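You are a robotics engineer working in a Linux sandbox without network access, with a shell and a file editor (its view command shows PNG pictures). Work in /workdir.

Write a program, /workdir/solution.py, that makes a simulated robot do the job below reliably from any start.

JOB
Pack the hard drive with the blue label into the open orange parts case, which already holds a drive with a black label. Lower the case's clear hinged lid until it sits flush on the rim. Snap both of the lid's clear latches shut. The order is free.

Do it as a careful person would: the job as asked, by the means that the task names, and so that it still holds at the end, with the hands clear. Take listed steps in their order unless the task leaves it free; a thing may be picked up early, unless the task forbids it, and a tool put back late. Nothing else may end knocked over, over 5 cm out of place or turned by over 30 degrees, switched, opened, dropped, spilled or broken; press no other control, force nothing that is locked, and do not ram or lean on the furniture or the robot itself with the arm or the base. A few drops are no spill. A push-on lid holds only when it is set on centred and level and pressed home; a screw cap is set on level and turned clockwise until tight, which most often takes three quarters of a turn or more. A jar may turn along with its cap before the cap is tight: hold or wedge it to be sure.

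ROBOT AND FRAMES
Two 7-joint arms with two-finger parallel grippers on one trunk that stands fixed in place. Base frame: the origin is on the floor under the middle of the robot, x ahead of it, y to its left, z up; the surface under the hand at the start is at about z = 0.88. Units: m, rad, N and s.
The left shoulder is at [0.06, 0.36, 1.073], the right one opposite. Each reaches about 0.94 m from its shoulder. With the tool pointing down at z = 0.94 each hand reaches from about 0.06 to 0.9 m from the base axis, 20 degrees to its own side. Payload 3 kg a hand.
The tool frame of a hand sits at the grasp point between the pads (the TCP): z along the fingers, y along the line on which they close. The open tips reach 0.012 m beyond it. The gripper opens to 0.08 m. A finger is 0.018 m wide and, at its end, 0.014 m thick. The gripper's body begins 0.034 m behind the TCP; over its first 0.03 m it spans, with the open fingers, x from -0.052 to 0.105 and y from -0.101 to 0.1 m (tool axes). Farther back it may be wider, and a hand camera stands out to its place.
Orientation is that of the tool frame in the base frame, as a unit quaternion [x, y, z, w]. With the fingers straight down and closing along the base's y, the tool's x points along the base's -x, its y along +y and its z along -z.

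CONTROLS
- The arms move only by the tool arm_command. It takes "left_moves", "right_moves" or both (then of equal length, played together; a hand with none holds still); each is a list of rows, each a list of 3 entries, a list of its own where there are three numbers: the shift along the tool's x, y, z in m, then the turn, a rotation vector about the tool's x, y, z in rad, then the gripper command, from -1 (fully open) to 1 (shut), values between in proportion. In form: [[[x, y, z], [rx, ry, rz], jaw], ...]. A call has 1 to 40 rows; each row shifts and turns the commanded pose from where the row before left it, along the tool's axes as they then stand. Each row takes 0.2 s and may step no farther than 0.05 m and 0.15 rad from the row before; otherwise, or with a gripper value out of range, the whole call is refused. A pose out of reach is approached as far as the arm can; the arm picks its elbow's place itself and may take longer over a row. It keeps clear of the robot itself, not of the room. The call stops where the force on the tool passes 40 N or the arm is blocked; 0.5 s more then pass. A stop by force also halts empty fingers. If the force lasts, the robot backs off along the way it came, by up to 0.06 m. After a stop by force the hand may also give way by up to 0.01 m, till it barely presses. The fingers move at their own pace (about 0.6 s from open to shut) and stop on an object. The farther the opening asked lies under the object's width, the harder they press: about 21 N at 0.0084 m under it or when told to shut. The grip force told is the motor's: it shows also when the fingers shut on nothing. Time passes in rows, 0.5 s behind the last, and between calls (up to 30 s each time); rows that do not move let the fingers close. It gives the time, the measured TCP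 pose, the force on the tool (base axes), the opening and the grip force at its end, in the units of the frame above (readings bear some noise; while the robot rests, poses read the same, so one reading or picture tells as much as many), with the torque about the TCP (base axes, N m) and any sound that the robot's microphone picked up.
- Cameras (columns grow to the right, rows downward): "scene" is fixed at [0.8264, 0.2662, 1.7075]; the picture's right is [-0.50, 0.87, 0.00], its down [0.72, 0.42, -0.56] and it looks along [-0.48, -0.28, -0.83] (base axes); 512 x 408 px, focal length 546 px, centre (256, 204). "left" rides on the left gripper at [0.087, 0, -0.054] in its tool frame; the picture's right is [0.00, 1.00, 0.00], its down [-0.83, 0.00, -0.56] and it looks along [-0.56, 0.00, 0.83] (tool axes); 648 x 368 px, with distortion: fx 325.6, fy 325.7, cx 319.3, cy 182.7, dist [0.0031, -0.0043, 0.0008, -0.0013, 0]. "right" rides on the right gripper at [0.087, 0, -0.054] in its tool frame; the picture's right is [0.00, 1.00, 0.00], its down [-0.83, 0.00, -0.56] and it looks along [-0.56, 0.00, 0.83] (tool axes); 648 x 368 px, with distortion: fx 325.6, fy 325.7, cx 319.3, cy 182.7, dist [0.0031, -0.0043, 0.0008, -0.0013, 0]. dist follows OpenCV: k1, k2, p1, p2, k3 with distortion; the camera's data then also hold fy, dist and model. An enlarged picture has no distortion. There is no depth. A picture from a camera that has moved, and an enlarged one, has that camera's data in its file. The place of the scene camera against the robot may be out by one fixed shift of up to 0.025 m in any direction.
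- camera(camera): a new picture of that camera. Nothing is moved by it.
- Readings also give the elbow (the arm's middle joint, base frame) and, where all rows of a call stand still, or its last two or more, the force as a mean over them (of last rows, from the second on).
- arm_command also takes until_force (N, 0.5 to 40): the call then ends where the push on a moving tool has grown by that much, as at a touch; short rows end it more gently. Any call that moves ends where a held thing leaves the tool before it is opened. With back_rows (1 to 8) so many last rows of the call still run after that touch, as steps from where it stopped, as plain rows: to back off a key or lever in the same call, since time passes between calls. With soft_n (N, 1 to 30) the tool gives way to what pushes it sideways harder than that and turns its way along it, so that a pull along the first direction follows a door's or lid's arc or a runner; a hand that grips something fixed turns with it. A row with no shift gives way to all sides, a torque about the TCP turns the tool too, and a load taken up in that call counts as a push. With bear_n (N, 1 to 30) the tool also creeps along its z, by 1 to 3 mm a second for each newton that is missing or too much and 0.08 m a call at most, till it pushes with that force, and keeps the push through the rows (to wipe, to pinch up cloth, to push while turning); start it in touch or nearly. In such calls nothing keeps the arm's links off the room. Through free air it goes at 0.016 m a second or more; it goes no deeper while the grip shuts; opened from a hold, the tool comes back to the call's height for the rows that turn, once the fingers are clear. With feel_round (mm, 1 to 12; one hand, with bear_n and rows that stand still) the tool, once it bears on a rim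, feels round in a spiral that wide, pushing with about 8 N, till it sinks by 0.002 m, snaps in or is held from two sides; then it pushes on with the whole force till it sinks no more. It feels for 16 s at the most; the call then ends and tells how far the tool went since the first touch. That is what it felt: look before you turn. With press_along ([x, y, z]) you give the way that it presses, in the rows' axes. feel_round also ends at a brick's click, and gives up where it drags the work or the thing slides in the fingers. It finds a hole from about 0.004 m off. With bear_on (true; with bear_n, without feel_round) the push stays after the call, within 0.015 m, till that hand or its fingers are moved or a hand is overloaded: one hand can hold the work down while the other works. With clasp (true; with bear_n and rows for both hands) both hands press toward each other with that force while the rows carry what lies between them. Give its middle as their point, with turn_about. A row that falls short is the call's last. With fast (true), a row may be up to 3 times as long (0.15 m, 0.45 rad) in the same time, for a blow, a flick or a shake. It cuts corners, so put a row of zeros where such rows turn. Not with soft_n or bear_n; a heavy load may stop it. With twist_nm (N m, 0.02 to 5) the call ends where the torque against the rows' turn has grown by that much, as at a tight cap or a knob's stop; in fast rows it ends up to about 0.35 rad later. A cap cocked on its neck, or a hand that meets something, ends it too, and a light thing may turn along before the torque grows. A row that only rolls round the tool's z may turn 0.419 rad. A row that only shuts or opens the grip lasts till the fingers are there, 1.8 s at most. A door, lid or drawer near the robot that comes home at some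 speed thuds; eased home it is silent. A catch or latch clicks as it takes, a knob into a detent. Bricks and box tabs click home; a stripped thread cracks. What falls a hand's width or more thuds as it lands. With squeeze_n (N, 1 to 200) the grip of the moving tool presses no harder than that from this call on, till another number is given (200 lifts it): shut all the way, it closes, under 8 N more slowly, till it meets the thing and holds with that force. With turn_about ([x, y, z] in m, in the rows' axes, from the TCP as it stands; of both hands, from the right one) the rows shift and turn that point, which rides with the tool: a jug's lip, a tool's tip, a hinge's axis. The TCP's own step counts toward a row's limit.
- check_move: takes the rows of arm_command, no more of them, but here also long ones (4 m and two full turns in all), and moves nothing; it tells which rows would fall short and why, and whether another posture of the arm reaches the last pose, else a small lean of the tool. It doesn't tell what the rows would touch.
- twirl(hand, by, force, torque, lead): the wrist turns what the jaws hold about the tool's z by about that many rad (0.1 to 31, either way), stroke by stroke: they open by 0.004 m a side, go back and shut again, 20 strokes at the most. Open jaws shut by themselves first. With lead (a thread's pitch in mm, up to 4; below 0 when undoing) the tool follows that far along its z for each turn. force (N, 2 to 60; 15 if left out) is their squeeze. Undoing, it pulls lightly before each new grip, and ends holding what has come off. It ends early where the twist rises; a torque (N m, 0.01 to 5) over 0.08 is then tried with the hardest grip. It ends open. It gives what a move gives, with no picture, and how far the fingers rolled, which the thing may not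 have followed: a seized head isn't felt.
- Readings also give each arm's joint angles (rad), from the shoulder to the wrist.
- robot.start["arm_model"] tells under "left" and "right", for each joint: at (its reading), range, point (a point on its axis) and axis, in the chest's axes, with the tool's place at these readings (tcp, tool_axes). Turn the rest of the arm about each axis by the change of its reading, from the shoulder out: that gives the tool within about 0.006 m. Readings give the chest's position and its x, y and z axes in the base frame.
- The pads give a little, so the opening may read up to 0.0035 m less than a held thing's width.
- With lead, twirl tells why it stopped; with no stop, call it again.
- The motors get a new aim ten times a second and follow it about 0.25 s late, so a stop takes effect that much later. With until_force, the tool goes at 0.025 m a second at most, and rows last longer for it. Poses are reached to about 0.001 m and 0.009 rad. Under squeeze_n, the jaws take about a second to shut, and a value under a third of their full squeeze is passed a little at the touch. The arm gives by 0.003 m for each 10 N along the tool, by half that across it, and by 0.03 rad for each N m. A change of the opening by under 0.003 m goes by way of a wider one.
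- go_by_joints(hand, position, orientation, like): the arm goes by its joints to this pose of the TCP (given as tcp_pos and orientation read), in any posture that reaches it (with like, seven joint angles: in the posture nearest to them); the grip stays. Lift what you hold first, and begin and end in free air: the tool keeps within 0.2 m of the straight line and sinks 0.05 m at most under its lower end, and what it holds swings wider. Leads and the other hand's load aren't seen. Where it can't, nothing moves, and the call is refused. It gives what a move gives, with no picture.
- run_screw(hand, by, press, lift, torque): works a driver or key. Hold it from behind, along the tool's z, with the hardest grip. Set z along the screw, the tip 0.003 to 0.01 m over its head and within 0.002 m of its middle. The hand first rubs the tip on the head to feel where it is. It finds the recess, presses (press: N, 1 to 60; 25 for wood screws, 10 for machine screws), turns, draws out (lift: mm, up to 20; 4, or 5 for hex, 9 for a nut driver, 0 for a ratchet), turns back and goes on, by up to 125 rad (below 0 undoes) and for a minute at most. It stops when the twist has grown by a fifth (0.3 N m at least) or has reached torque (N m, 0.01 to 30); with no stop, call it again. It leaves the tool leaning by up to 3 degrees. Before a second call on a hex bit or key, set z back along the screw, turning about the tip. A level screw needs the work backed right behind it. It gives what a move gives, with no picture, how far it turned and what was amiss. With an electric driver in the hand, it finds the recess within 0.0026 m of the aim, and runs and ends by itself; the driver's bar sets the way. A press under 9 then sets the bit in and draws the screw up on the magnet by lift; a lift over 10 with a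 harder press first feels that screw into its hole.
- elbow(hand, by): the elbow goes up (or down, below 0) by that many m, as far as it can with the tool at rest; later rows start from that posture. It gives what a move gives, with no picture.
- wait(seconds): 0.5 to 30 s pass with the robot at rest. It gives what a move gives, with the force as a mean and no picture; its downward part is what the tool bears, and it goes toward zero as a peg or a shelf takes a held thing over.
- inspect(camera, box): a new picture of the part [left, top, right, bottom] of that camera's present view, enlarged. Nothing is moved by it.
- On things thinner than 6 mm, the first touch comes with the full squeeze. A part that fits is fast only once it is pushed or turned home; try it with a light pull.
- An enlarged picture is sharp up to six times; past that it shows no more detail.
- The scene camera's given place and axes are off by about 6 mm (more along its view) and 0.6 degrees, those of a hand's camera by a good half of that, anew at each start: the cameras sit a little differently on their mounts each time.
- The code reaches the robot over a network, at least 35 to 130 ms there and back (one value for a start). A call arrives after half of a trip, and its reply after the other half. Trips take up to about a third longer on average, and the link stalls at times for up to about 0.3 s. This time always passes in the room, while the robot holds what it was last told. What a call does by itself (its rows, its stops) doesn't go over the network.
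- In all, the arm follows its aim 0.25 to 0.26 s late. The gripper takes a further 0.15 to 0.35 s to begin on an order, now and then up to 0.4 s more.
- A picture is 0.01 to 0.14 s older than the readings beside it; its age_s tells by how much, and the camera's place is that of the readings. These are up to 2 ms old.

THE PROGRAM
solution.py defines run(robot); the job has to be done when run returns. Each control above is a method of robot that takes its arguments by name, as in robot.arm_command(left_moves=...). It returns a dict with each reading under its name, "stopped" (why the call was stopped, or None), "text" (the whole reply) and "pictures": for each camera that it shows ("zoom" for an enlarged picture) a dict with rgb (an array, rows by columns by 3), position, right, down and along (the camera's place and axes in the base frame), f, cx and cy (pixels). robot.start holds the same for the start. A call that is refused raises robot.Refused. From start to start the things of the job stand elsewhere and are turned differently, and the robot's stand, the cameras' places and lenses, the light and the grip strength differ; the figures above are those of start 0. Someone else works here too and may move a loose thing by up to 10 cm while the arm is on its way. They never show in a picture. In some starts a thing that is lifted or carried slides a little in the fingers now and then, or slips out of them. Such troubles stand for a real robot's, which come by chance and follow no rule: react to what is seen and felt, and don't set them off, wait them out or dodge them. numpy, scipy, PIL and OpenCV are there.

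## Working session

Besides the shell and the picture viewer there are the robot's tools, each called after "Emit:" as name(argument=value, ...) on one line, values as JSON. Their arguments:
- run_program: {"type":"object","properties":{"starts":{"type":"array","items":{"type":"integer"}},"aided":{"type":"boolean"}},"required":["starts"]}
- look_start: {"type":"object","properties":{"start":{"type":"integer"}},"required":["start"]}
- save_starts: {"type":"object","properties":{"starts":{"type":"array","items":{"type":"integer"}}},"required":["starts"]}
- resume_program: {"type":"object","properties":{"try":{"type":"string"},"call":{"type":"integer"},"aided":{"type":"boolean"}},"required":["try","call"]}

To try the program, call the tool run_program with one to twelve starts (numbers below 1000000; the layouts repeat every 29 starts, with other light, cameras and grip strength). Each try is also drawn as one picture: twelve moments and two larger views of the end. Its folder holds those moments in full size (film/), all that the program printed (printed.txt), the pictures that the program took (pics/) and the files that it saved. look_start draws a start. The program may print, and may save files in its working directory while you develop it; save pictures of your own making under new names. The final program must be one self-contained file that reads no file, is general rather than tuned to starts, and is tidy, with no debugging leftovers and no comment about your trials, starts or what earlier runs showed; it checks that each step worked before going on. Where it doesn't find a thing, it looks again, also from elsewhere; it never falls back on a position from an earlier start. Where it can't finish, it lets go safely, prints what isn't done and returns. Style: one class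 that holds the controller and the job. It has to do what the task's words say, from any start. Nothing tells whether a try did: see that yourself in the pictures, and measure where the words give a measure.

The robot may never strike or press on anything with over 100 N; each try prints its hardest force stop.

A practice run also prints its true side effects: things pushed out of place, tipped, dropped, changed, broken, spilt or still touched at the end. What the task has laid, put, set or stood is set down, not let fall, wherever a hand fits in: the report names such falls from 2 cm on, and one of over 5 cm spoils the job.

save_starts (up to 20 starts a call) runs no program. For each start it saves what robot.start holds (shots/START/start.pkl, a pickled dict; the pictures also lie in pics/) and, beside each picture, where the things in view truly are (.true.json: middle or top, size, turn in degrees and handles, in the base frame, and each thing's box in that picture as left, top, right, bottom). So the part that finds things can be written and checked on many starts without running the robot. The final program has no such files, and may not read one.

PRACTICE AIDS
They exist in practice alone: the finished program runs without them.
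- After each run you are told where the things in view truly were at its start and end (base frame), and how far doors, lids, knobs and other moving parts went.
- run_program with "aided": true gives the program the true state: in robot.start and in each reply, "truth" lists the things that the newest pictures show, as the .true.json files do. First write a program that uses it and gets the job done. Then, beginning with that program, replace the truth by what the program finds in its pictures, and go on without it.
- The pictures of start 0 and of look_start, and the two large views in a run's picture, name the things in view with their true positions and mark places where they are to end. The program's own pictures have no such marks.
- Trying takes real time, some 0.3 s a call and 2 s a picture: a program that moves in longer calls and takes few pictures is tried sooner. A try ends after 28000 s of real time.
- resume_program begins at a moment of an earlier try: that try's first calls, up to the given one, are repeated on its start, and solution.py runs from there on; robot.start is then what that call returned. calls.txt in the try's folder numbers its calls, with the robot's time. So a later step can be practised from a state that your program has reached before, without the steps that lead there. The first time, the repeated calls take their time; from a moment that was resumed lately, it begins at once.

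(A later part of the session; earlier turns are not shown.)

View /workdir/pics/m0.png

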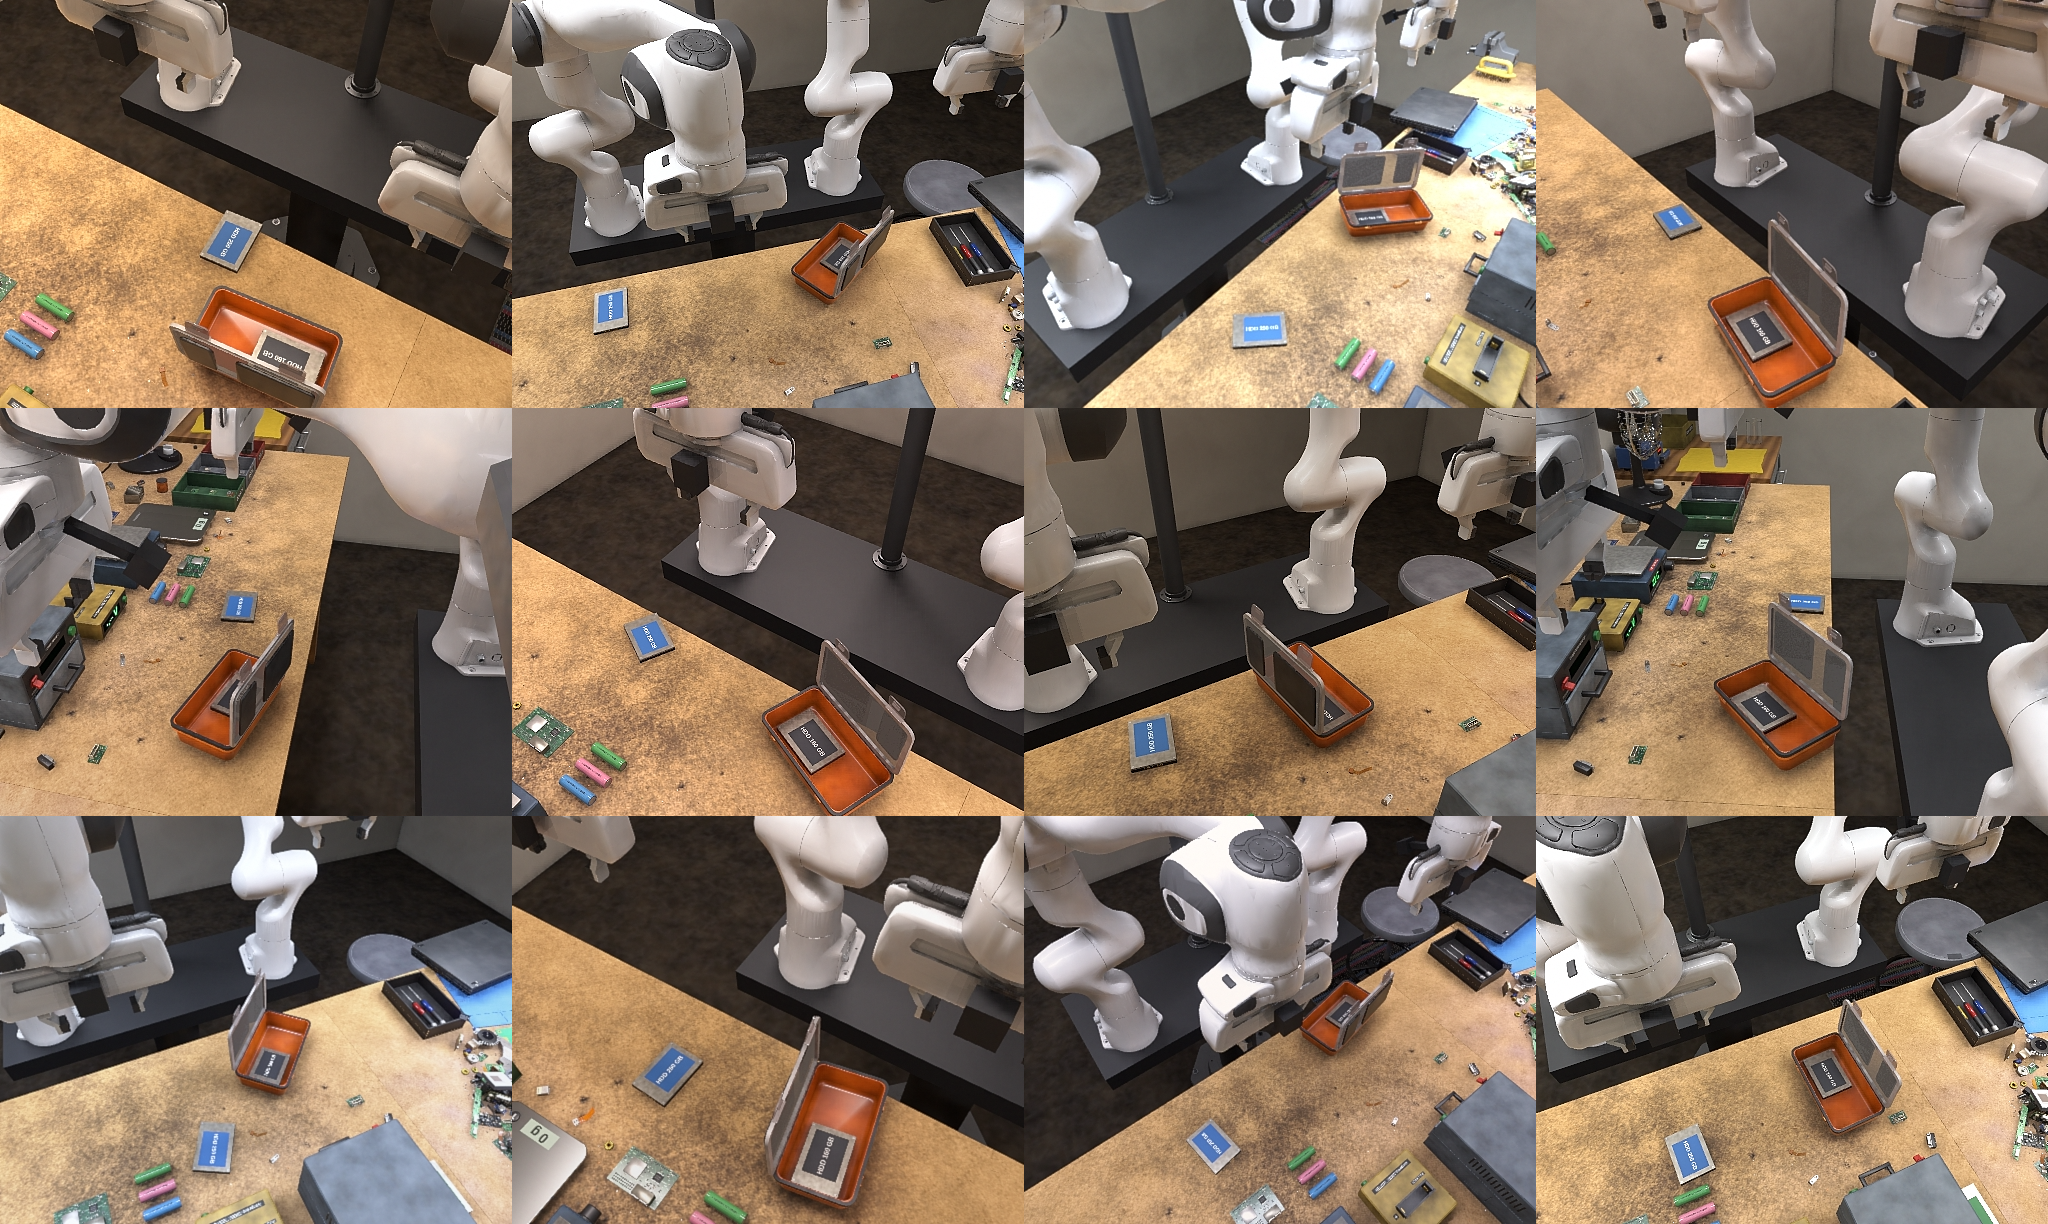

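View /workdir/pics/m1.png

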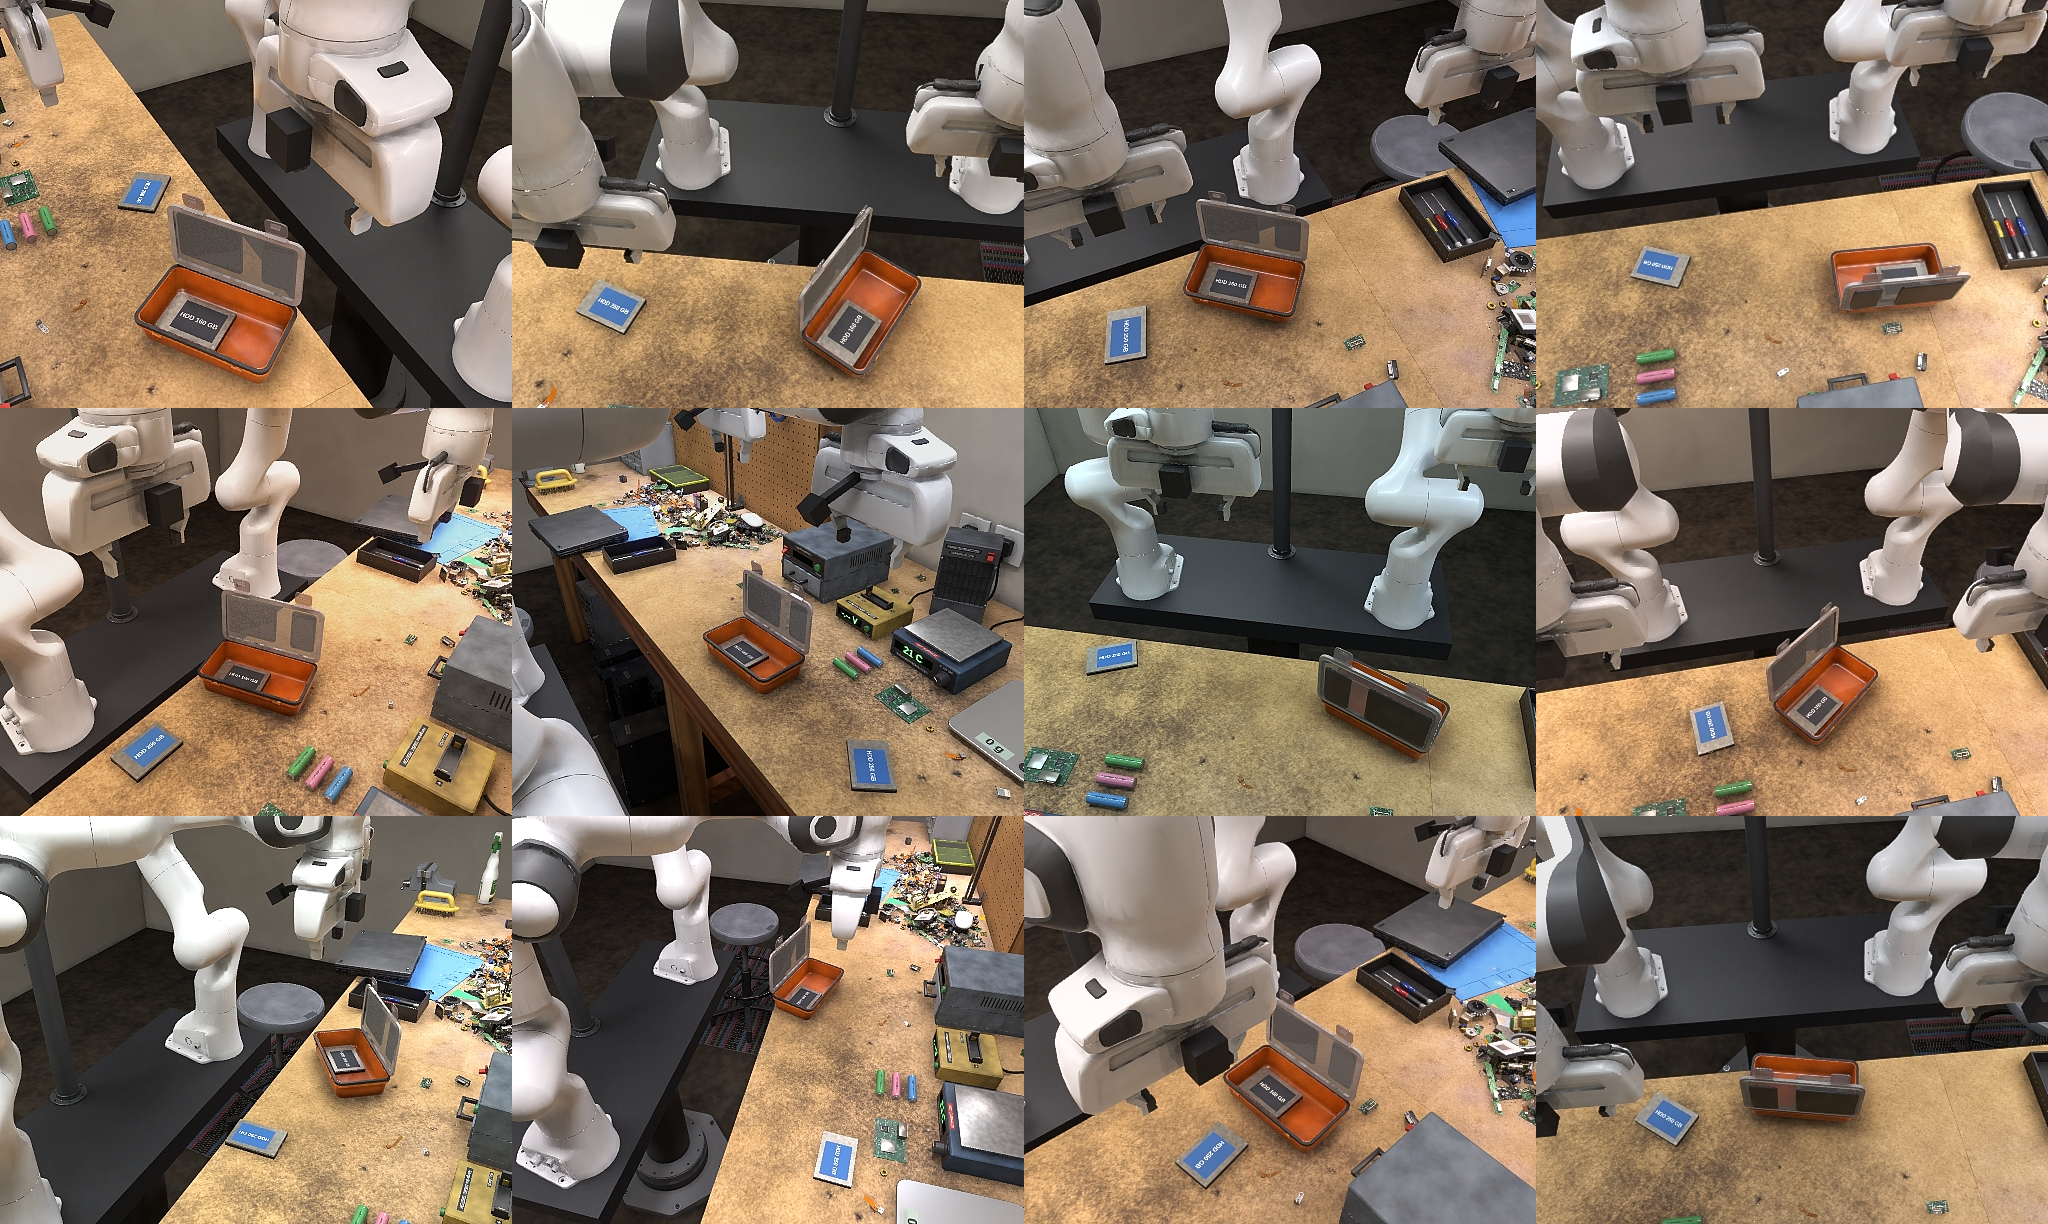

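```bash
cd /workdir; mkdir -p dev; cat > dev/base.py <<'E'
import numpy as np, pickle, cv2
from scipy.spatial.transform import Rotation as Rot
np.set_printoptions(precision=4, suppress=True, linewidth=160)
UP=np.array([0,0,1.])
def unit(v):
    v=np.asarray(v,float); return v/np.linalg.norm(v)
def frame(z,x):
    z=unit(z); x=np.asarray(x,float); x=unit(x-z*(x@z)); return np.column_stack([x,np.cross(z,x),z])
class B:
    def __init__(s,robot):
        s.r=robot; s.last=robot.start; s.jaw={'left':-1,'right':-1}; s.shots=[]
    def pose(s,h):
        return np.array(s.last[h+'_tcp_pos']),Rot.from_quat(s.last[h+'_orientation']).as_matrix()
    def call(s,name,**k):
        s.last=getattr(s.r,name)(**k); return s.last
    def rows(s,h,way,jaw=None,step=.04,turn=.14):
        p,R=s.pose(h); rows=[]
        if jaw is not None: s.jaw[h]=jaw
        for p1,R1 in way:
            w=Rot.from_matrix(R.T@R1).as_rotvec(); d=p1-p
            n=max(1,int(np.ceil(max(np.linalg.norm(d)/step,np.linalg.norm(w)/turn))))
            for i in range(n):
                rows.append([(R.T@d/n).tolist(),(w/n).tolist(),s.jaw[h]])
                R=R@Rot.from_rotvec(w/n).as_matrix()
            p=p1
        return rows
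    def path(s,h,way,jaw=None,step=.04,turn=.14,**k):
        rows=s.rows(h,way,jaw,step,turn)
        for i in range(0,len(rows),40):
            r=s.call('arm_command',**{h+'_moves':rows[i:i+40]},**k)
            if r['stopped']: print('stopped',r['stopped']); break
        p,R=s.pose(h)
        print(h,'t',r['time'],'at',p,'err',p-way[-1][0],round(np.linalg.norm(Rot.from_matrix(R.T@way[-1][1]).as_rotvec()),4),'F',r[h+'_force'],'open',r[h+'_opening'])
        return r
    def move(s,h,p,R=None,**k):
        return s.path(h,[(np.array(p,float),s.pose(h)[1] if R is None else R)],**k)
    def joints(s,h,p,R,like=None):
        k={} if like is None else {'like':list(map(float,like))}
        try: r=s.call('go_by_joints',hand=h,position=list(map(float,p)),orientation=Rot.from_matrix(R).as_quat().tolist(),**k)
        except s.r.Refused as e: print('refused',e); return None
        print(h,'joints',r[h+'_tcp_pos'],r[h+'_joint angles'],r['stopped']); return r
    def shot(s,c,tag=''):
        r=s.r.camera(camera=c); s.shots.append((tag,c,r)); return r['pictures'][c]
    def zoom(s,c,box,tag=''):
        r=s.r.inspect(camera=c,box=[int(b) for b in box]); s.shots.append((tag,'zoom',r)); return r['pictures']['zoom']
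    def save(s,name='shots.pkl'):
        pickle.dump(s.shots,open(name,'wb'))
    def aim(s,target,along,dist,down):
        """tool pose whose camera looks along `along` at target from dist."""
        a=unit(along); d=np.asarray(down,float); d=unit(d-a*(d@a))
        x=-.83*d-.56*a; z=-.56*d+.83*a
        R=frame(z,x); return np.asarray(target)-a*dist-R@np.array([.087,0,-.054]),R
E
cat > dev/e1.py <<'E'
def run(robot):
    b=B(robot)
    c=np.array([.586,.138,.883]); yaw=np.radians(-84)
    u=np.array([np.cos(yaw),np.sin(yaw),0]); v=np.cross(UP,u)
    print(u,v)
    r=b.move('right',[.45,-.3,1.25]); print(r['text']); print(r.keys(), r['pictures'].keys())
    # front view
    p,R=b.aim(c+[0,0,.06],v*.8-UP*.6,.3,v*.6+UP*.8); print(p,R)
    p,R=b.aim(c+[0,0,.07],v*.6-UP*.8,.3,v); print(p,R)
    b.move('left',p+[0,0,.05],R); b.shot('left','front')
    b.zoom('left',[200,40,450,300])
    p,R=b.aim(c+[0,0,.04],-UP,.33,v); print(p,R)
    b.move('left',p,R); b.shot('left','top')
    b.zoom('left',[200,100,450,280])
    b.save()
E
cat dev/base.py dev/e1.py > solution.py
```

```text
(no output)
```

Emit:
run_program(starts=[0], aided=true)

```text
start 0: the program ran to its end; ended at 6 s after 7 calls; force stops 0; side effects: none; picture: runs/003_start0/film.png
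truly, at the start (base frame, m): hard drive middle [0.442, -0.004, 0.885], turned 4.0 degrees; orange parts case top [0.586, 0.138, 0.883], turned -84.0 degrees; parts case lid middle [0.647, 0.144, 0.988], turned to 92.0 degrees (shut 0.0, open 92.0); left case latch middle [0.642, 0.204, 1.064], turned to 80.0 degrees (shut 0.0, open 80.0); right case latch middle [0.655, 0.083, 1.064], turned to 80.0 degrees (shut 0.0, open 80.0); hard drive middle [0.582, 0.174, 0.889], turned -84.0 degrees; parts case middle [0.584, 0.138, 0.903], turned -84.0 degrees; precision screwdriver middle [0.53, 0.521, 0.891], turned -93.0 degrees; board fragment middle [0.7, 0.25, 0.884], turned -90.0 degrees; precision screwdriver middle [0.531, 0.547, 0.891], turned -93.0 degrees; disk eraser switch middle [0.807, 0.206, 0.974], turned to -22.0 degrees (shut -22.0, open 22.0); screwdriver tray middle [0.532, 0.559, 0.9], turned -93.0 degrees; precision screwdriver middle [0.533, 0.573, 0.891], turned -93.0 degrees; monitor socket middle [0.77, 0.285, 0.886], turned -23.0 degrees; plastic offcut middle [0.627, 0.601, 0.922], turned -145.0 degrees; board fragment middle [0.667, 0.557, 0.896], turned 131.0 degrees
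truly, at the end (base frame, m): hard drive middle [0.442, -0.004, 0.885], turned 4.0 degrees; orange parts case top [0.586, 0.138, 0.883], turned -84.0 degrees; parts case lid middle [0.647, 0.144, 0.988], turned to 92.0 degrees (shut 0.0, open 92.0); left case latch middle [0.642, 0.204, 1.064], turned to 80.0 degrees (shut 0.0, open 80.0); right case latch middle [0.655, 0.083, 1.064], turned to 80.0 degrees (shut 0.0, open 80.0); disk eraser switch middle [0.807, 0.206, 0.974], turned to -22.0 degrees (shut -22.0, open 22.0); erase button middle [0.811, 0.076, 0.977], slid to -0.0 (shut 0.0, open 0.003); parts case middle [0.584, 0.138, 0.903], turned -84.0 degrees; hard drive middle [0.582, 0.174, 0.889], turned -84.0 degrees; flex offcut middle [0.689, 0.03, 0.888], turned 44.0 degrees; board fragment middle [0.7, 0.25, 0.884], turned -90.0 degrees; steel bracket middle [0.745, 0.039, 0.884], turned 111.0 degrees; monitor socket middle [0.77, 0.285, 0.886], turned -23.0 degrees; disk eraser drawer middle [0.861, 0.14, 0.909], slid to 0.0 (shut 0.0, open 0.125); disk eraser middle [0.93, 0.14, 0.945], turned -90.0 degrees; test button middle [0.801, -0.116, 0.909], slid to -0.0 (shut 0.0, open 0.003)
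truly, parts that move: parts case lid turns from 0 (shut) to 92 (open) degrees: 92 at the start, 92 to 92 on the way, 92 at the end; left case latch turns from 0 (shut) to 80 (open) degrees: 80 at the start, 80 to 80 on the way, 80 at the end; right case latch turns from 0 (shut) to 80 (open) degrees: 80 at the start, 80 to 80 on the way, 80 at the end; disk eraser switch turns from -22 (shut) to 22 (open) degrees: -22 at the start, -22 to -22 on the way, -22 at the end; erase button slides from 0 (shut) to 3 (open) mm: -0 at the start, -0 to -0 on the way, -0 at the end; disk eraser drawer slides from 0 (shut) to 125 (open) mm: 0 at the start, 0 to 0 on the way, 0 at the end; cell tester spring contact slides from 0 (shut) to 11 (open) mm: -0 at the start, -0 to -0 on the way, -0 at the end; test button slides from 0 (shut) to 3 (open) mm: -0 at the start, -0 to -0 on the way, -0 at the end
[ 0.1045 -0.9945  0.    ] [ 0.9945  0.1045 -0.    ]
right t 1.8 at [ 0.4497 -0.3001  1.2502] err [-0.0003 -0.0001  0.0002] 0.0045 F [-0.3, 0.8, 0.0] open 0.0802
time: 1.8
left_tcp_pos: [0.5031, 0.3173, 1.213]
left_orientation: [0.0, 1.0, 0.0, 0.0]
left_force: [0.2, 0.2, 0.2]
left_wrist_torque: [0.0, -0.01, -0.02]
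left_opening: 0.0799
left_grip_force: 0.0
left_joint angles: [0.014, -0.363, 0.068, 2.087, 0.024, 1.417, 0.075]
left_elbow: [0.0268, 0.3533, 1.4005]
right_tcp_pos: [0.4497, -0.3001, 1.2502]
right_orientation: [-0.001, 1.0, 0.002, 0.0]
right_force: [-0.3, 0.8, 0.0]
right_wrist_torque: [-0.04, -0.01, -0.01]
right_opening: 0.0802
right_grip_force: 0.0
right_joint angles: [0.346, -0.513, -0.145, 2.115, -0.068, 1.534, 0.22]
right_elbow: [-0.0152, -0.402, 1.3873]
right joints allow a turn about the tool's z of: [2.094, -5.061]
chest position: [0.0001, 0.0002, 1.073]
chest axes: [[1.0, -0.0001, -0.0001], [0.0001, 1.0, -0.0002], [0.0001, 0.0002, 1.0]]
dict_keys(['stopped', 'text', 'time', 'left_tcp_pos', 'left_orientation', 'left_force', 'left_wrist_torque', 'left_opening', 'left_grip_force', 'left_joint angles', 'left_elbow', 'right_tcp_pos', 'right_orientation', 'right_force', 'right_wrist_torque', 'right_opening', 'right_grip_force', 'right_joint angles', 'right_elbow', "right joints allow a turn about the tool's z of", 'chest position', 'chest axes', 'truth', 'pictures']) dict_keys([])
[0.4467 0.1234 1.1005] [[-0.9396 -0.1045  0.3258]
 [-0.0988  0.9945  0.0342]
 [-0.3276  0.     -0.9448]]
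[0.4961 0.1285 1.1434] [[-0.9933 -0.1045  0.0497]
 [-0.1044  0.9945  0.0052]
 [-0.0499 -0.     -0.9988]]
left t 3.5 at [0.4963 0.1296 1.1931] err [ 0.0002  0.0011 -0.0003] 0.0057 F [-0.3, 0.6, 0.4] open 0.0799
[0.6277 0.1424 1.1596] [[-0.8244 -0.1045 -0.5562]
 [-0.0867  0.9945 -0.0585]
 [ 0.5593  0.     -0.829 ]]
left t 5.6 at [0.627  0.1399 1.1601] err [-0.0007 -0.0025  0.0005] 0.0033 F [0.4, 0.3, -0.3] open 0.0799
```

```bash
cd /workdir; ls -R runs/003_start0 | head -40; cat runs/003_start0/calls.txt | cut -c1-300; cat runs/003_start0/pics/*zoom*.json
```

```text
runs/003_start0:
calls.txt
film
film.png
pics
printed.txt
shots.pkl
solution.py

runs/003_start0/film:
00_0s.png
01_0s.png
02_0s.png
03_6s.png
04_6s.png
05_6s.png
06_6s.png
07_6s.png
08_6s.png
09_6s.png
10_6s.png
11_6s.png

runs/003_start0/pics:
000_left.json
000_left.png
000_right.json
000_right.png
000_scene.json
000_scene.png
003_left.json
003_left.png
004_zoom.json
004_zoom.png
007_left.json
007_left.png
008_zoom.json
008_zoom.png
1 1.8 s arm_command
2 3.5 s arm_command
3 3.6 s camera
4 3.8 s inspect
5 5.6 s arm_command
6 5.8 s camera
7 5.9 s inspect
{"position": [0.4083, 0.1211, 1.2417], "right": [-0.1077, 0.9942, -0.0001], "down": [0.7948, 0.0861, 0.6008], "along": [0.5973, 0.0646, -0.7995], "f": 465.9, "cx": 315.4, "cy": 204.4, "age_s": 0.13}{"position": [0.5857, 0.1363, 1.2525], "right": [-0.103, 0.9947, 0.0026], "down": [0.9947, 0.103, 0.0045], "along": [0.0043, 0.003, -1.0], "f": 672.9, "cx": 311.7, "cy": 171.0, "age_s": 0.131}
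```

```bash
cd /workdir; cat > dev/mont.py <<'E'
import sys
from PIL import Image
def mont(files,out,cols=2,scale=1.0):
    ims=[Image.open(f).convert('RGB') for f in files]
    ims=[i.resize((int(i.width*scale),int(i.height*scale)),Image.LANCZOS) for i in ims]
    w=max(i.width for i in ims); h=max(i.height for i in ims)
    rows=(len(ims)+cols-1)//cols
    m=Image.new('RGB',(w*cols,h*rows))
    for k,i in enumerate(ims): m.paste(i,(w*(k%cols),h*(k//cols)))
    m.save(out)
if __name__=='__main__':
    mont(sys.argv[3:],'/workdir/pics/v.png',int(sys.argv[1]),float(sys.argv[2]))
E
python3 dev/mont.py 2 1 runs/003_start0/pics/00[3478]*.png
```

```text
(no output)
```

View /workdir/pics/v.png

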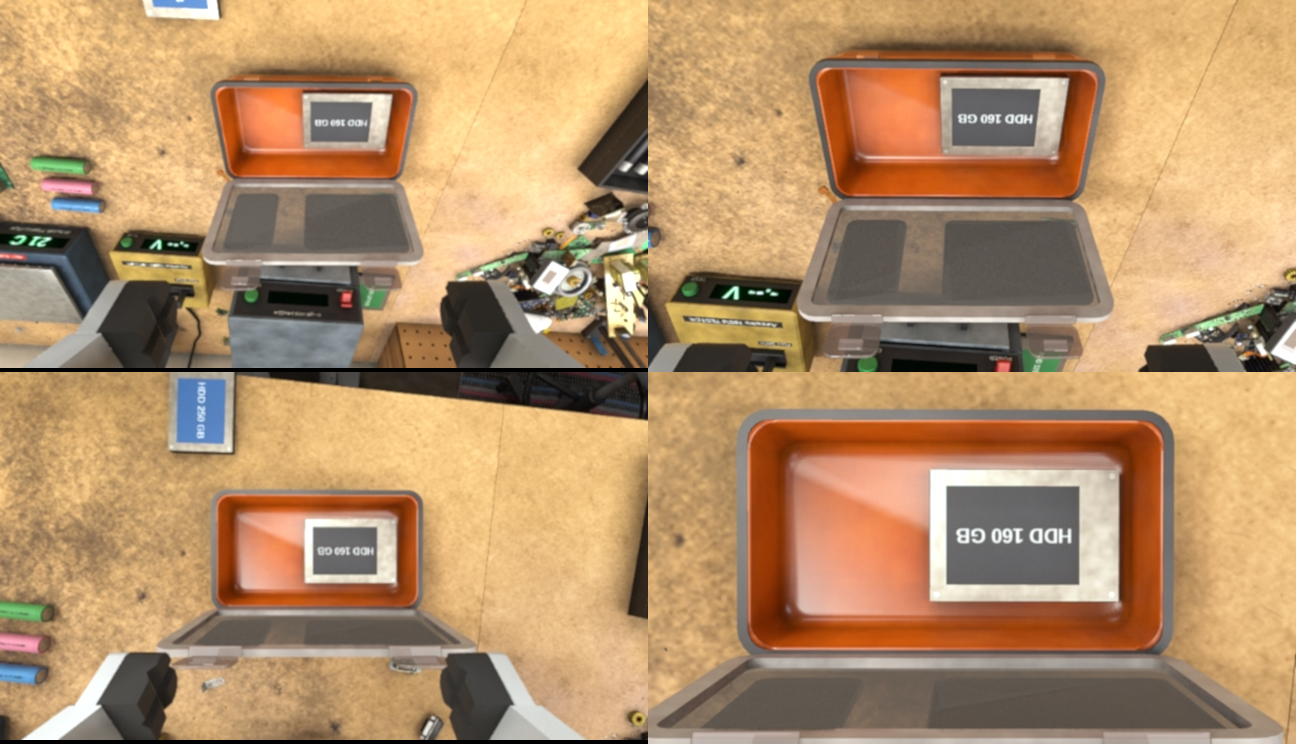

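```bash
cd /workdir; cat > dev/e2.py <<'E'
def run(robot):
    b=B(robot)
    c=np.array([.586,.138,.883]); yaw=np.radians(-84)
    u=np.array([np.cos(yaw),np.sin(yaw),0]); v=np.cross(UP,u)
    # gripper of left seen by right
    L=np.array([.45,.15,1.25]); b.move('left',L)
    p,R=b.aim(L+[0,0,.05],[0,1,0],.35,UP); print(p,R)
    b.joints('right',p,R); b.shot('right','gripside'); b.zoom('right',[180,80,460,290])
    b.move('left',L,frame(-UP,[0,-1,0])); b.shot('right','gripfront'); b.zoom('right',[180,80,460,290])
    b.move('left',[.45,.4,1.25],frame(-UP,[-1,0,0]))
    # side view of the case
    p,R=b.aim(c+[0,0,.085]+v*.02,-u,.38,UP); print(p,R)
    b.joints('right',p,R); b.shot('right','side'); b.zoom('right',[200,80,440,290])
    p,R=b.aim(c+[0,0,.16]+v*.06,-u,.30,UP); print(p,R)
    b.move('right',p,R); b.shot('right','side'); b.zoom('right',[265,140,375,230])
    p,R=b.aim(c+[0,0,.04]-v*.06,-u*.9-UP*.1,.30,UP); print(p,R)
    b.move('right',p,R); b.shot('right','side'); b.zoom('right',[250,130,390,240])
    b.move('right',p+[0,0,.15],R)
    p,R=b.aim(c+[0,0,.03]-v*.06,v*.7-u*.5-UP*.4,.22,UP); print(p,R)
    b.joints('right',p,R); b.shot('right','front'); b.zoom('right',[200,100,440,270])
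    b.save()
E
cat dev/base.py dev/e2.py > solution.py
```

```text
(no output)
```

Emit:
run_program(starts=[0])

```text
start 0: the program ran to its end; ended at 24 s after 21 calls; force stops 0; side effects: none; picture: runs/004_start0/film.png
truly, at the start (base frame, m): hard drive middle [0.442, -0.004, 0.885], turned 4.0 degrees; orange parts case top [0.586, 0.138, 0.883], turned -84.0 degrees; parts case lid middle [0.647, 0.144, 0.988], turned to 92.0 degrees (shut 0.0, open 92.0); left case latch middle [0.642, 0.204, 1.064], turned to 80.0 degrees (shut 0.0, open 80.0); right case latch middle [0.655, 0.083, 1.064], turned to 80.0 degrees (shut 0.0, open 80.0); hard drive middle [0.582, 0.174, 0.889], turned -84.0 degrees; parts case middle [0.584, 0.138, 0.903], turned -84.0 degrees; precision screwdriver middle [0.53, 0.521, 0.891], turned -93.0 degrees; board fragment middle [0.7, 0.25, 0.884], turned -90.0 degrees; precision screwdriver middle [0.531, 0.547, 0.891], turned -93.0 degrees; disk eraser switch middle [0.807, 0.206, 0.974], turned to -22.0 degrees (shut -22.0, open 22.0); screwdriver tray middle [0.532, 0.559, 0.9], turned -93.0 degrees; precision screwdriver middle [0.533, 0.573, 0.891], turned -93.0 degrees; monitor socket middle [0.77, 0.285, 0.886], turned -23.0 degrees; plastic offcut middle [0.627, 0.601, 0.922], turned -145.0 degrees; board fragment middle [0.667, 0.557, 0.896], turned 131.0 degrees
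truly, at the end (base frame, m): hard drive middle [0.442, -0.004, 0.885], turned 4.0 degrees; orange parts case top [0.586, 0.138, 0.883], turned -84.0 degrees; parts case lid middle [0.647, 0.144, 0.988], turned to 92.0 degrees (shut 0.0, open 92.0); left case latch middle [0.642, 0.204, 1.064], turned to 80.0 degrees (shut 0.0, open 80.0); right case latch middle [0.655, 0.083, 1.064], turned to 80.0 degrees (shut 0.0, open 80.0); parts case middle [0.584, 0.138, 0.903], turned -84.0 degrees; hard drive middle [0.582, 0.174, 0.889], turned -84.0 degrees; flex offcut middle [0.689, 0.03, 0.888], turned 44.0 degrees; steel bracket middle [0.745, 0.039, 0.884], turned 111.0 degrees; board fragment middle [0.7, 0.25, 0.884], turned -90.0 degrees; lithium cell middle [0.685, -0.18, 0.889], turned -90.0 degrees; disk eraser switch middle [0.807, 0.206, 0.974], turned to -22.0 degrees (shut -22.0, open 22.0); lithium cell middle [0.719, -0.18, 0.889], turned -90.0 degrees; precision screwdriver middle [0.53, 0.521, 0.891], turned -93.0 degrees; screwdriver tray middle [0.532, 0.559, 0.9], turned -93.0 degrees; monitor socket middle [0.77, 0.285, 0.886], turned -23.0 degrees
truly, parts that move: parts case lid turns from 0 (shut) to 92 (open) degrees: 92 at the start, 92 to 92 on the way, 92 at the end; left case latch turns from 0 (shut) to 80 (open) degrees: 80 at the start, 80 to 80 on the way, 80 at the end; right case latch turns from 0 (shut) to 80 (open) degrees: 80 at the start, 80 to 80 on the way, 80 at the end; disk eraser switch turns from -22 (shut) to 22 (open) degrees: -22 at the start, -22 to -22 on the way, -22 at the end; test button slides from 0 (shut) to 3 (open) mm: -0 at the start, -0 to -0 on the way, -0 at the end; cell tester spring contact slides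 from 0 (shut) to 11 (open) mm: -0 at the start, -0 to -0 on the way, -0 at the end; erase button slides from 0 (shut) to 3 (open) mm: -0 at the start, -0 to -0 on the way, -0 at the end
left t 1.6 at [0.4499 0.15   1.2508] err [-0.0001  0.      0.0008] 0.004 F [0.4, 0.1, -0.7] open 0.0799
[ 0.45   -0.1066  1.3419] [[-0.     -1.      0.    ]
 [-0.5593  0.      0.829 ]
 [-0.829   0.     -0.5593]]
right joints [0.4501, -0.1062, 1.3421] [1.011, -0.607, -0.525, 2.157, 0.623, 1.077, -1.26] None
left t 8.2 at [0.4504 0.1497 1.2492] err [ 0.0004 -0.0003 -0.0008] 0.0076 F [-0.1, 0.5, -0.1] open 0.0799
left t 11.6 at [0.4522 0.3993 1.2503] err [ 0.0022 -0.0007  0.0003] 0.0075 F [0.2, -0.3, -0.1] open 0.0799
[ 0.6358 -0.1449  1.0099] [[ 0.0585 -0.9945 -0.0867]
 [-0.5562 -0.1045  0.8244]
 [-0.829   0.     -0.5593]]
right joints [0.6362, -0.1454, 1.0094] [0.112, 0.311, 0.01, 1.955, 1.1, 1.192, -2.169] None
[ 0.6673 -0.0612  1.0849] [[ 0.0585 -0.9945 -0.0867]
 [-0.5562 -0.1045  0.8244]
 [-0.829   0.     -0.5593]]
right t 16.2 at [ 0.6685 -0.0613  1.0864] err [ 0.0012 -0.0001  0.0015] 0.0062 F [-0.7, -0.2, 0.0] open 0.0802
[ 0.5473 -0.0679  0.9875] [[ 0.0677 -0.9945 -0.0797]
 [-0.6439 -0.1045  0.758 ]
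 [-0.7621  0.     -0.6474]]
right t 18.7 at [ 0.5465 -0.0683  0.9862] err [-0.0008 -0.0004 -0.0013] 0.0049 F [0.5, 0.6, 0.2] open 0.0802
right t 20.4 at [ 0.5462 -0.0671  1.1382] err [-0.0011  0.0008  0.0007] 0.0073 F [0.7, 0.7, 1.1] open 0.0802
[0.4536 0.0673 1.0044] [[-0.6412 -0.6631  0.3861]
 [-0.5681  0.7485  0.3421]
 [-0.5159  0.     -0.8567]]
right joints [0.454, 0.0673, 1.0047] [-0.787, -0.878, 1.578, 2.293, 1.445, 0.698, -0.805] None
```

```bash
cd /workdir; ls runs/004_start0/pics/*zoom.png; python3 dev/mont.py 3 1 runs/004_start0/pics/*zoom.png
```

```text
runs/004_start0/pics/005_zoom.png
runs/004_start0/pics/008_zoom.png
runs/004_start0/pics/013_zoom.png
runs/004_start0/pics/016_zoom.png
runs/004_start0/pics/020_zoom.png
runs/004_start0/pics/025_zoom.png
```

View /workdir/pics/v.png

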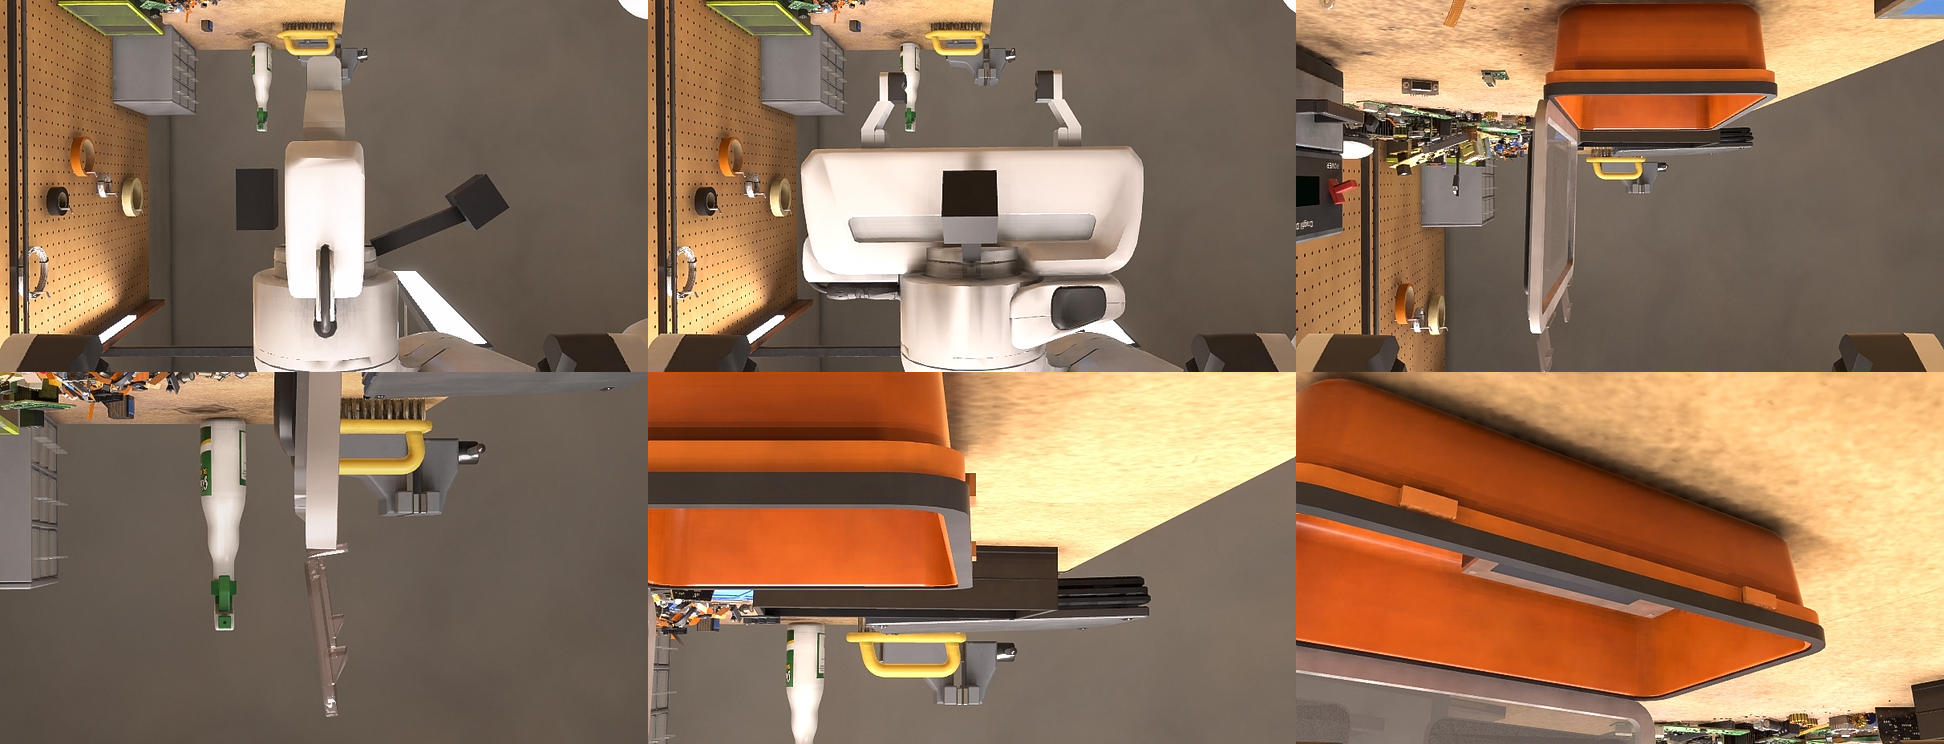

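```bash
cd /workdir; cat > dev/meas.py <<'E'
import json,numpy as np
np.set_printoptions(precision=4,suppress=True)
def cam(f): 
    d=json.load(open(f)); return {k:np.array(v) for k,v in d.items()}
def hit(c,px,p0,n):
    d=c['along']+c['right']*(px[0]-c['cx'])/c['f']+c['down']*(px[1]-c['cy'])/c['f']
    return c['position']+d*((np.array(p0)-c['position'])@n)/(d@n)
if __name__=='__main__':
    P='runs/004_start0/pics/'
    c=cam(P+'005_zoom.json'); L=np.array([.4499,.15,1.2508])
    print('side: (tool x, tool z)')
    for name,px,y in [('tip',(308,57),-.05),('tip',(340,57),-.05),('box',(237,169),-.015),('box',(277,229),-.015),('body front',(290,141),-.09),('body front',(360,141),-.09),('body',(285,160),-.1),('body',(365,160),-.1),('body back',(290,296),-.1),('body back',(362,296),-.1),('cam',(485,174),-.015),('cam',(509,208),-.015),('cam',(446,197),-.015),('cam',(476,230),-.015),('wrist',(253,275),0),('wrist',(398,275),0)]:
        p=hit(c,px,L+[0,y,0],np.array([0,1,0]))-L; print(name,round(-p[0],4),round(-p[2],4))
    c=cam(P+'008_zoom.json'); L=np.array([.4504,.1497,1.2492])
    print('front: (y, z)')
    for name,px,y in [('tip in',(906,72),-.009),('tip out',(880,72),-.009),('knee',(879,100),-.009),('knee2',(862,127),-.009),('base',(862,146),-.009),('tip in',(1036,72),-.009),('tip out',(1062,72),-.009),('knee2',(1080,127),-.009),('body',(810,148),-.015),('body',(802,170),-.015),('body',(1143,165),-.015),('body',(1132,146),-.015),('cam',(942,171),-.1),('cam',(997,171),-.1)]:
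        p=hit(c,(px[0]-648,px[1]),L+[0,y,0],np.array([0,1,0]))-L; print(name,round(p[0],4),round(-p[2],4))
    o=np.array([.586,.138,.88]); yaw=np.radians(-84); u=np.array([np.cos(yaw),np.sin(yaw),0]); v=np.cross([0,0,1],u)
    def show(f,off,items):
        c=cam(P+f)
        for name,px,uu in items:
            p=hit(c,(px[0]-off[0],px[1]-off[1]),o+u*uu,u)-o; print(name,round(p@v,4),round(p[2],4))
    print('case (v,z)')
    show('013_zoom.json',(1296,0),[('foot',(1562,8),.085),('foot',(1760,8),.085),('rim',(1545,92),.092),('rim',(1777,92),.092),('band',(1775,70),.092),('gasket low',(1777,81),.092),('lid top',(1532,332),.092),('lid top',(1545,332),.092),('lid back',(1526,290),.08),('lid bottom',(1540,102),.092)])
    show('016_zoom.json',(0,372),[('lid edge',(305,548),.092),('lid edge',(337,548),.092),('latch root',(305,560),.078),('latch root',(326,558),.078),('latch tip',(324,716),.078),('latch tip',(338,715),.078),('hook',(344,620),.07),('hook',(347,650),.07),('lid back',(276,450),.08),('lid back2',(295,514),.08)])
    show('020_zoom.json',(648,372),[('catch',(976,473),.07),('catch',(976,496),.07),('gasket',(971,512),.092),('band',(963,455),.092)])
E
python3 dev/meas.py
```

```text
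side: (tool x, tool z)
tip -0.0077 0.0142
tip 0.0088 0.0141
box -0.0497 -0.043
box -0.0267 -0.0778
body front -0.0151 -0.0318
body front 0.0163 -0.0319
body -0.0168 -0.0406
body 0.0177 -0.0407
body back -0.0149 -0.0993
body back 0.0162 -0.0994
cam 0.0938 -0.0464
cam 0.1077 -0.0662
cam 0.0712 -0.0596
cam 0.0885 -0.0788
wrist -0.0425 -0.1069
wrist 0.0453 -0.1073
front: (y, z)
tip in 0.0369 0.0125
tip out 0.0522 0.0126
knee 0.0529 -0.0039
knee2 0.063 -0.0197
base 0.063 -0.0309
tip in -0.0396 0.0123
tip out -0.055 0.0123
knee2 -0.0655 -0.0201
body 0.092 -0.0323
body 0.0967 -0.045
body -0.1008 -0.0428
body -0.0945 -0.0318
cam 0.0118 -0.047
cam -0.0119 -0.0471
case (v,z)
foot 0.0494 -0.0003
foot -0.0516 -0.0005
rim 0.0572 0.0435
rim -0.0584 0.0434
band -0.0574 0.0324
gasket low -0.0584 0.0379
lid top 0.0637 0.1631
lid top 0.0572 0.1631
lid back 0.0686 0.1445
lid bottom 0.0597 0.0485
lid edge 0.0652 0.1645
lid edge 0.0602 0.1645
latch root 0.0654 0.1665
latch root 0.0619 0.1662
latch tip 0.0623 0.1921
latch tip 0.06 0.192
hook 0.0589 0.1768
hook 0.0584 0.1819
lid back 0.0701 0.1485
lid back2 0.067 0.159
catch -0.0608 0.0338
catch -0.0608 0.0387
gasket -0.0597 0.0452
band -0.0581 0.0343
```

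```bash
cd /workdir; cat > dev/e3.py <<'E'
def tr(r,names=('hard drive','parts case')):
    for t in r['truth'] if isinstance(r['truth'],list) else r['truth']['things']:
        if t['name'] in names: print('   ',t['name'],t.get('centre'),t.get('yaw'),t.get('tilt'),t.get('foot_top_z'),t.get('now'))
def run(robot):
    b=B(robot)
    c=np.array([.586,.138,.88]); yaw=np.radians(-84)
    u=np.array([np.cos(yaw),np.sin(yaw),0]); v=np.cross(UP,u)
    d=np.array([.442,-.004,.88]); a=np.radians(4); e=np.array([np.cos(a),np.sin(a),0])
    b.move('left',[.45,.45,1.25])
    R=frame(-UP,-e); g=d-e*.01
    b.move('right',g+[0,0,.06],R)
    b.shot('right')
    r=b.move('right',g+[0,0,.005],R,until_force=3)
    z=b.pose('right')[0][2]; print('touch z',z)
    b.move('right',[g[0],g[1],.8935],R)
    r=b.call('arm_command',right_moves=[[[0,0,0],[0,0,0],1]]); b.jaw['right']=1; print(r['text'])
    b.move('right',g+[0,0,.09],R); b.shot('right')
    R=frame(-UP,-v); t=c+u*.035-v*.01
    b.move('right',t+[0,0,.085],R); b.shot('right')
    for k in range(3):
        r=b.move('right',t+[0,0,.014],R,until_force=3); tr(robot.camera(camera='right'))
        print(r['text'].split('\n')[0:2])
    b.call('arm_command',right_moves=[[[0,0,0],[0,0,0],-.9]]); b.jaw['right']=-.9
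    b.move('right',t+[0,0,.15],R); tr(robot.camera(camera='right'))
E
cat dev/base.py dev/e3.py > solution.py
```

```text
(no output)
```

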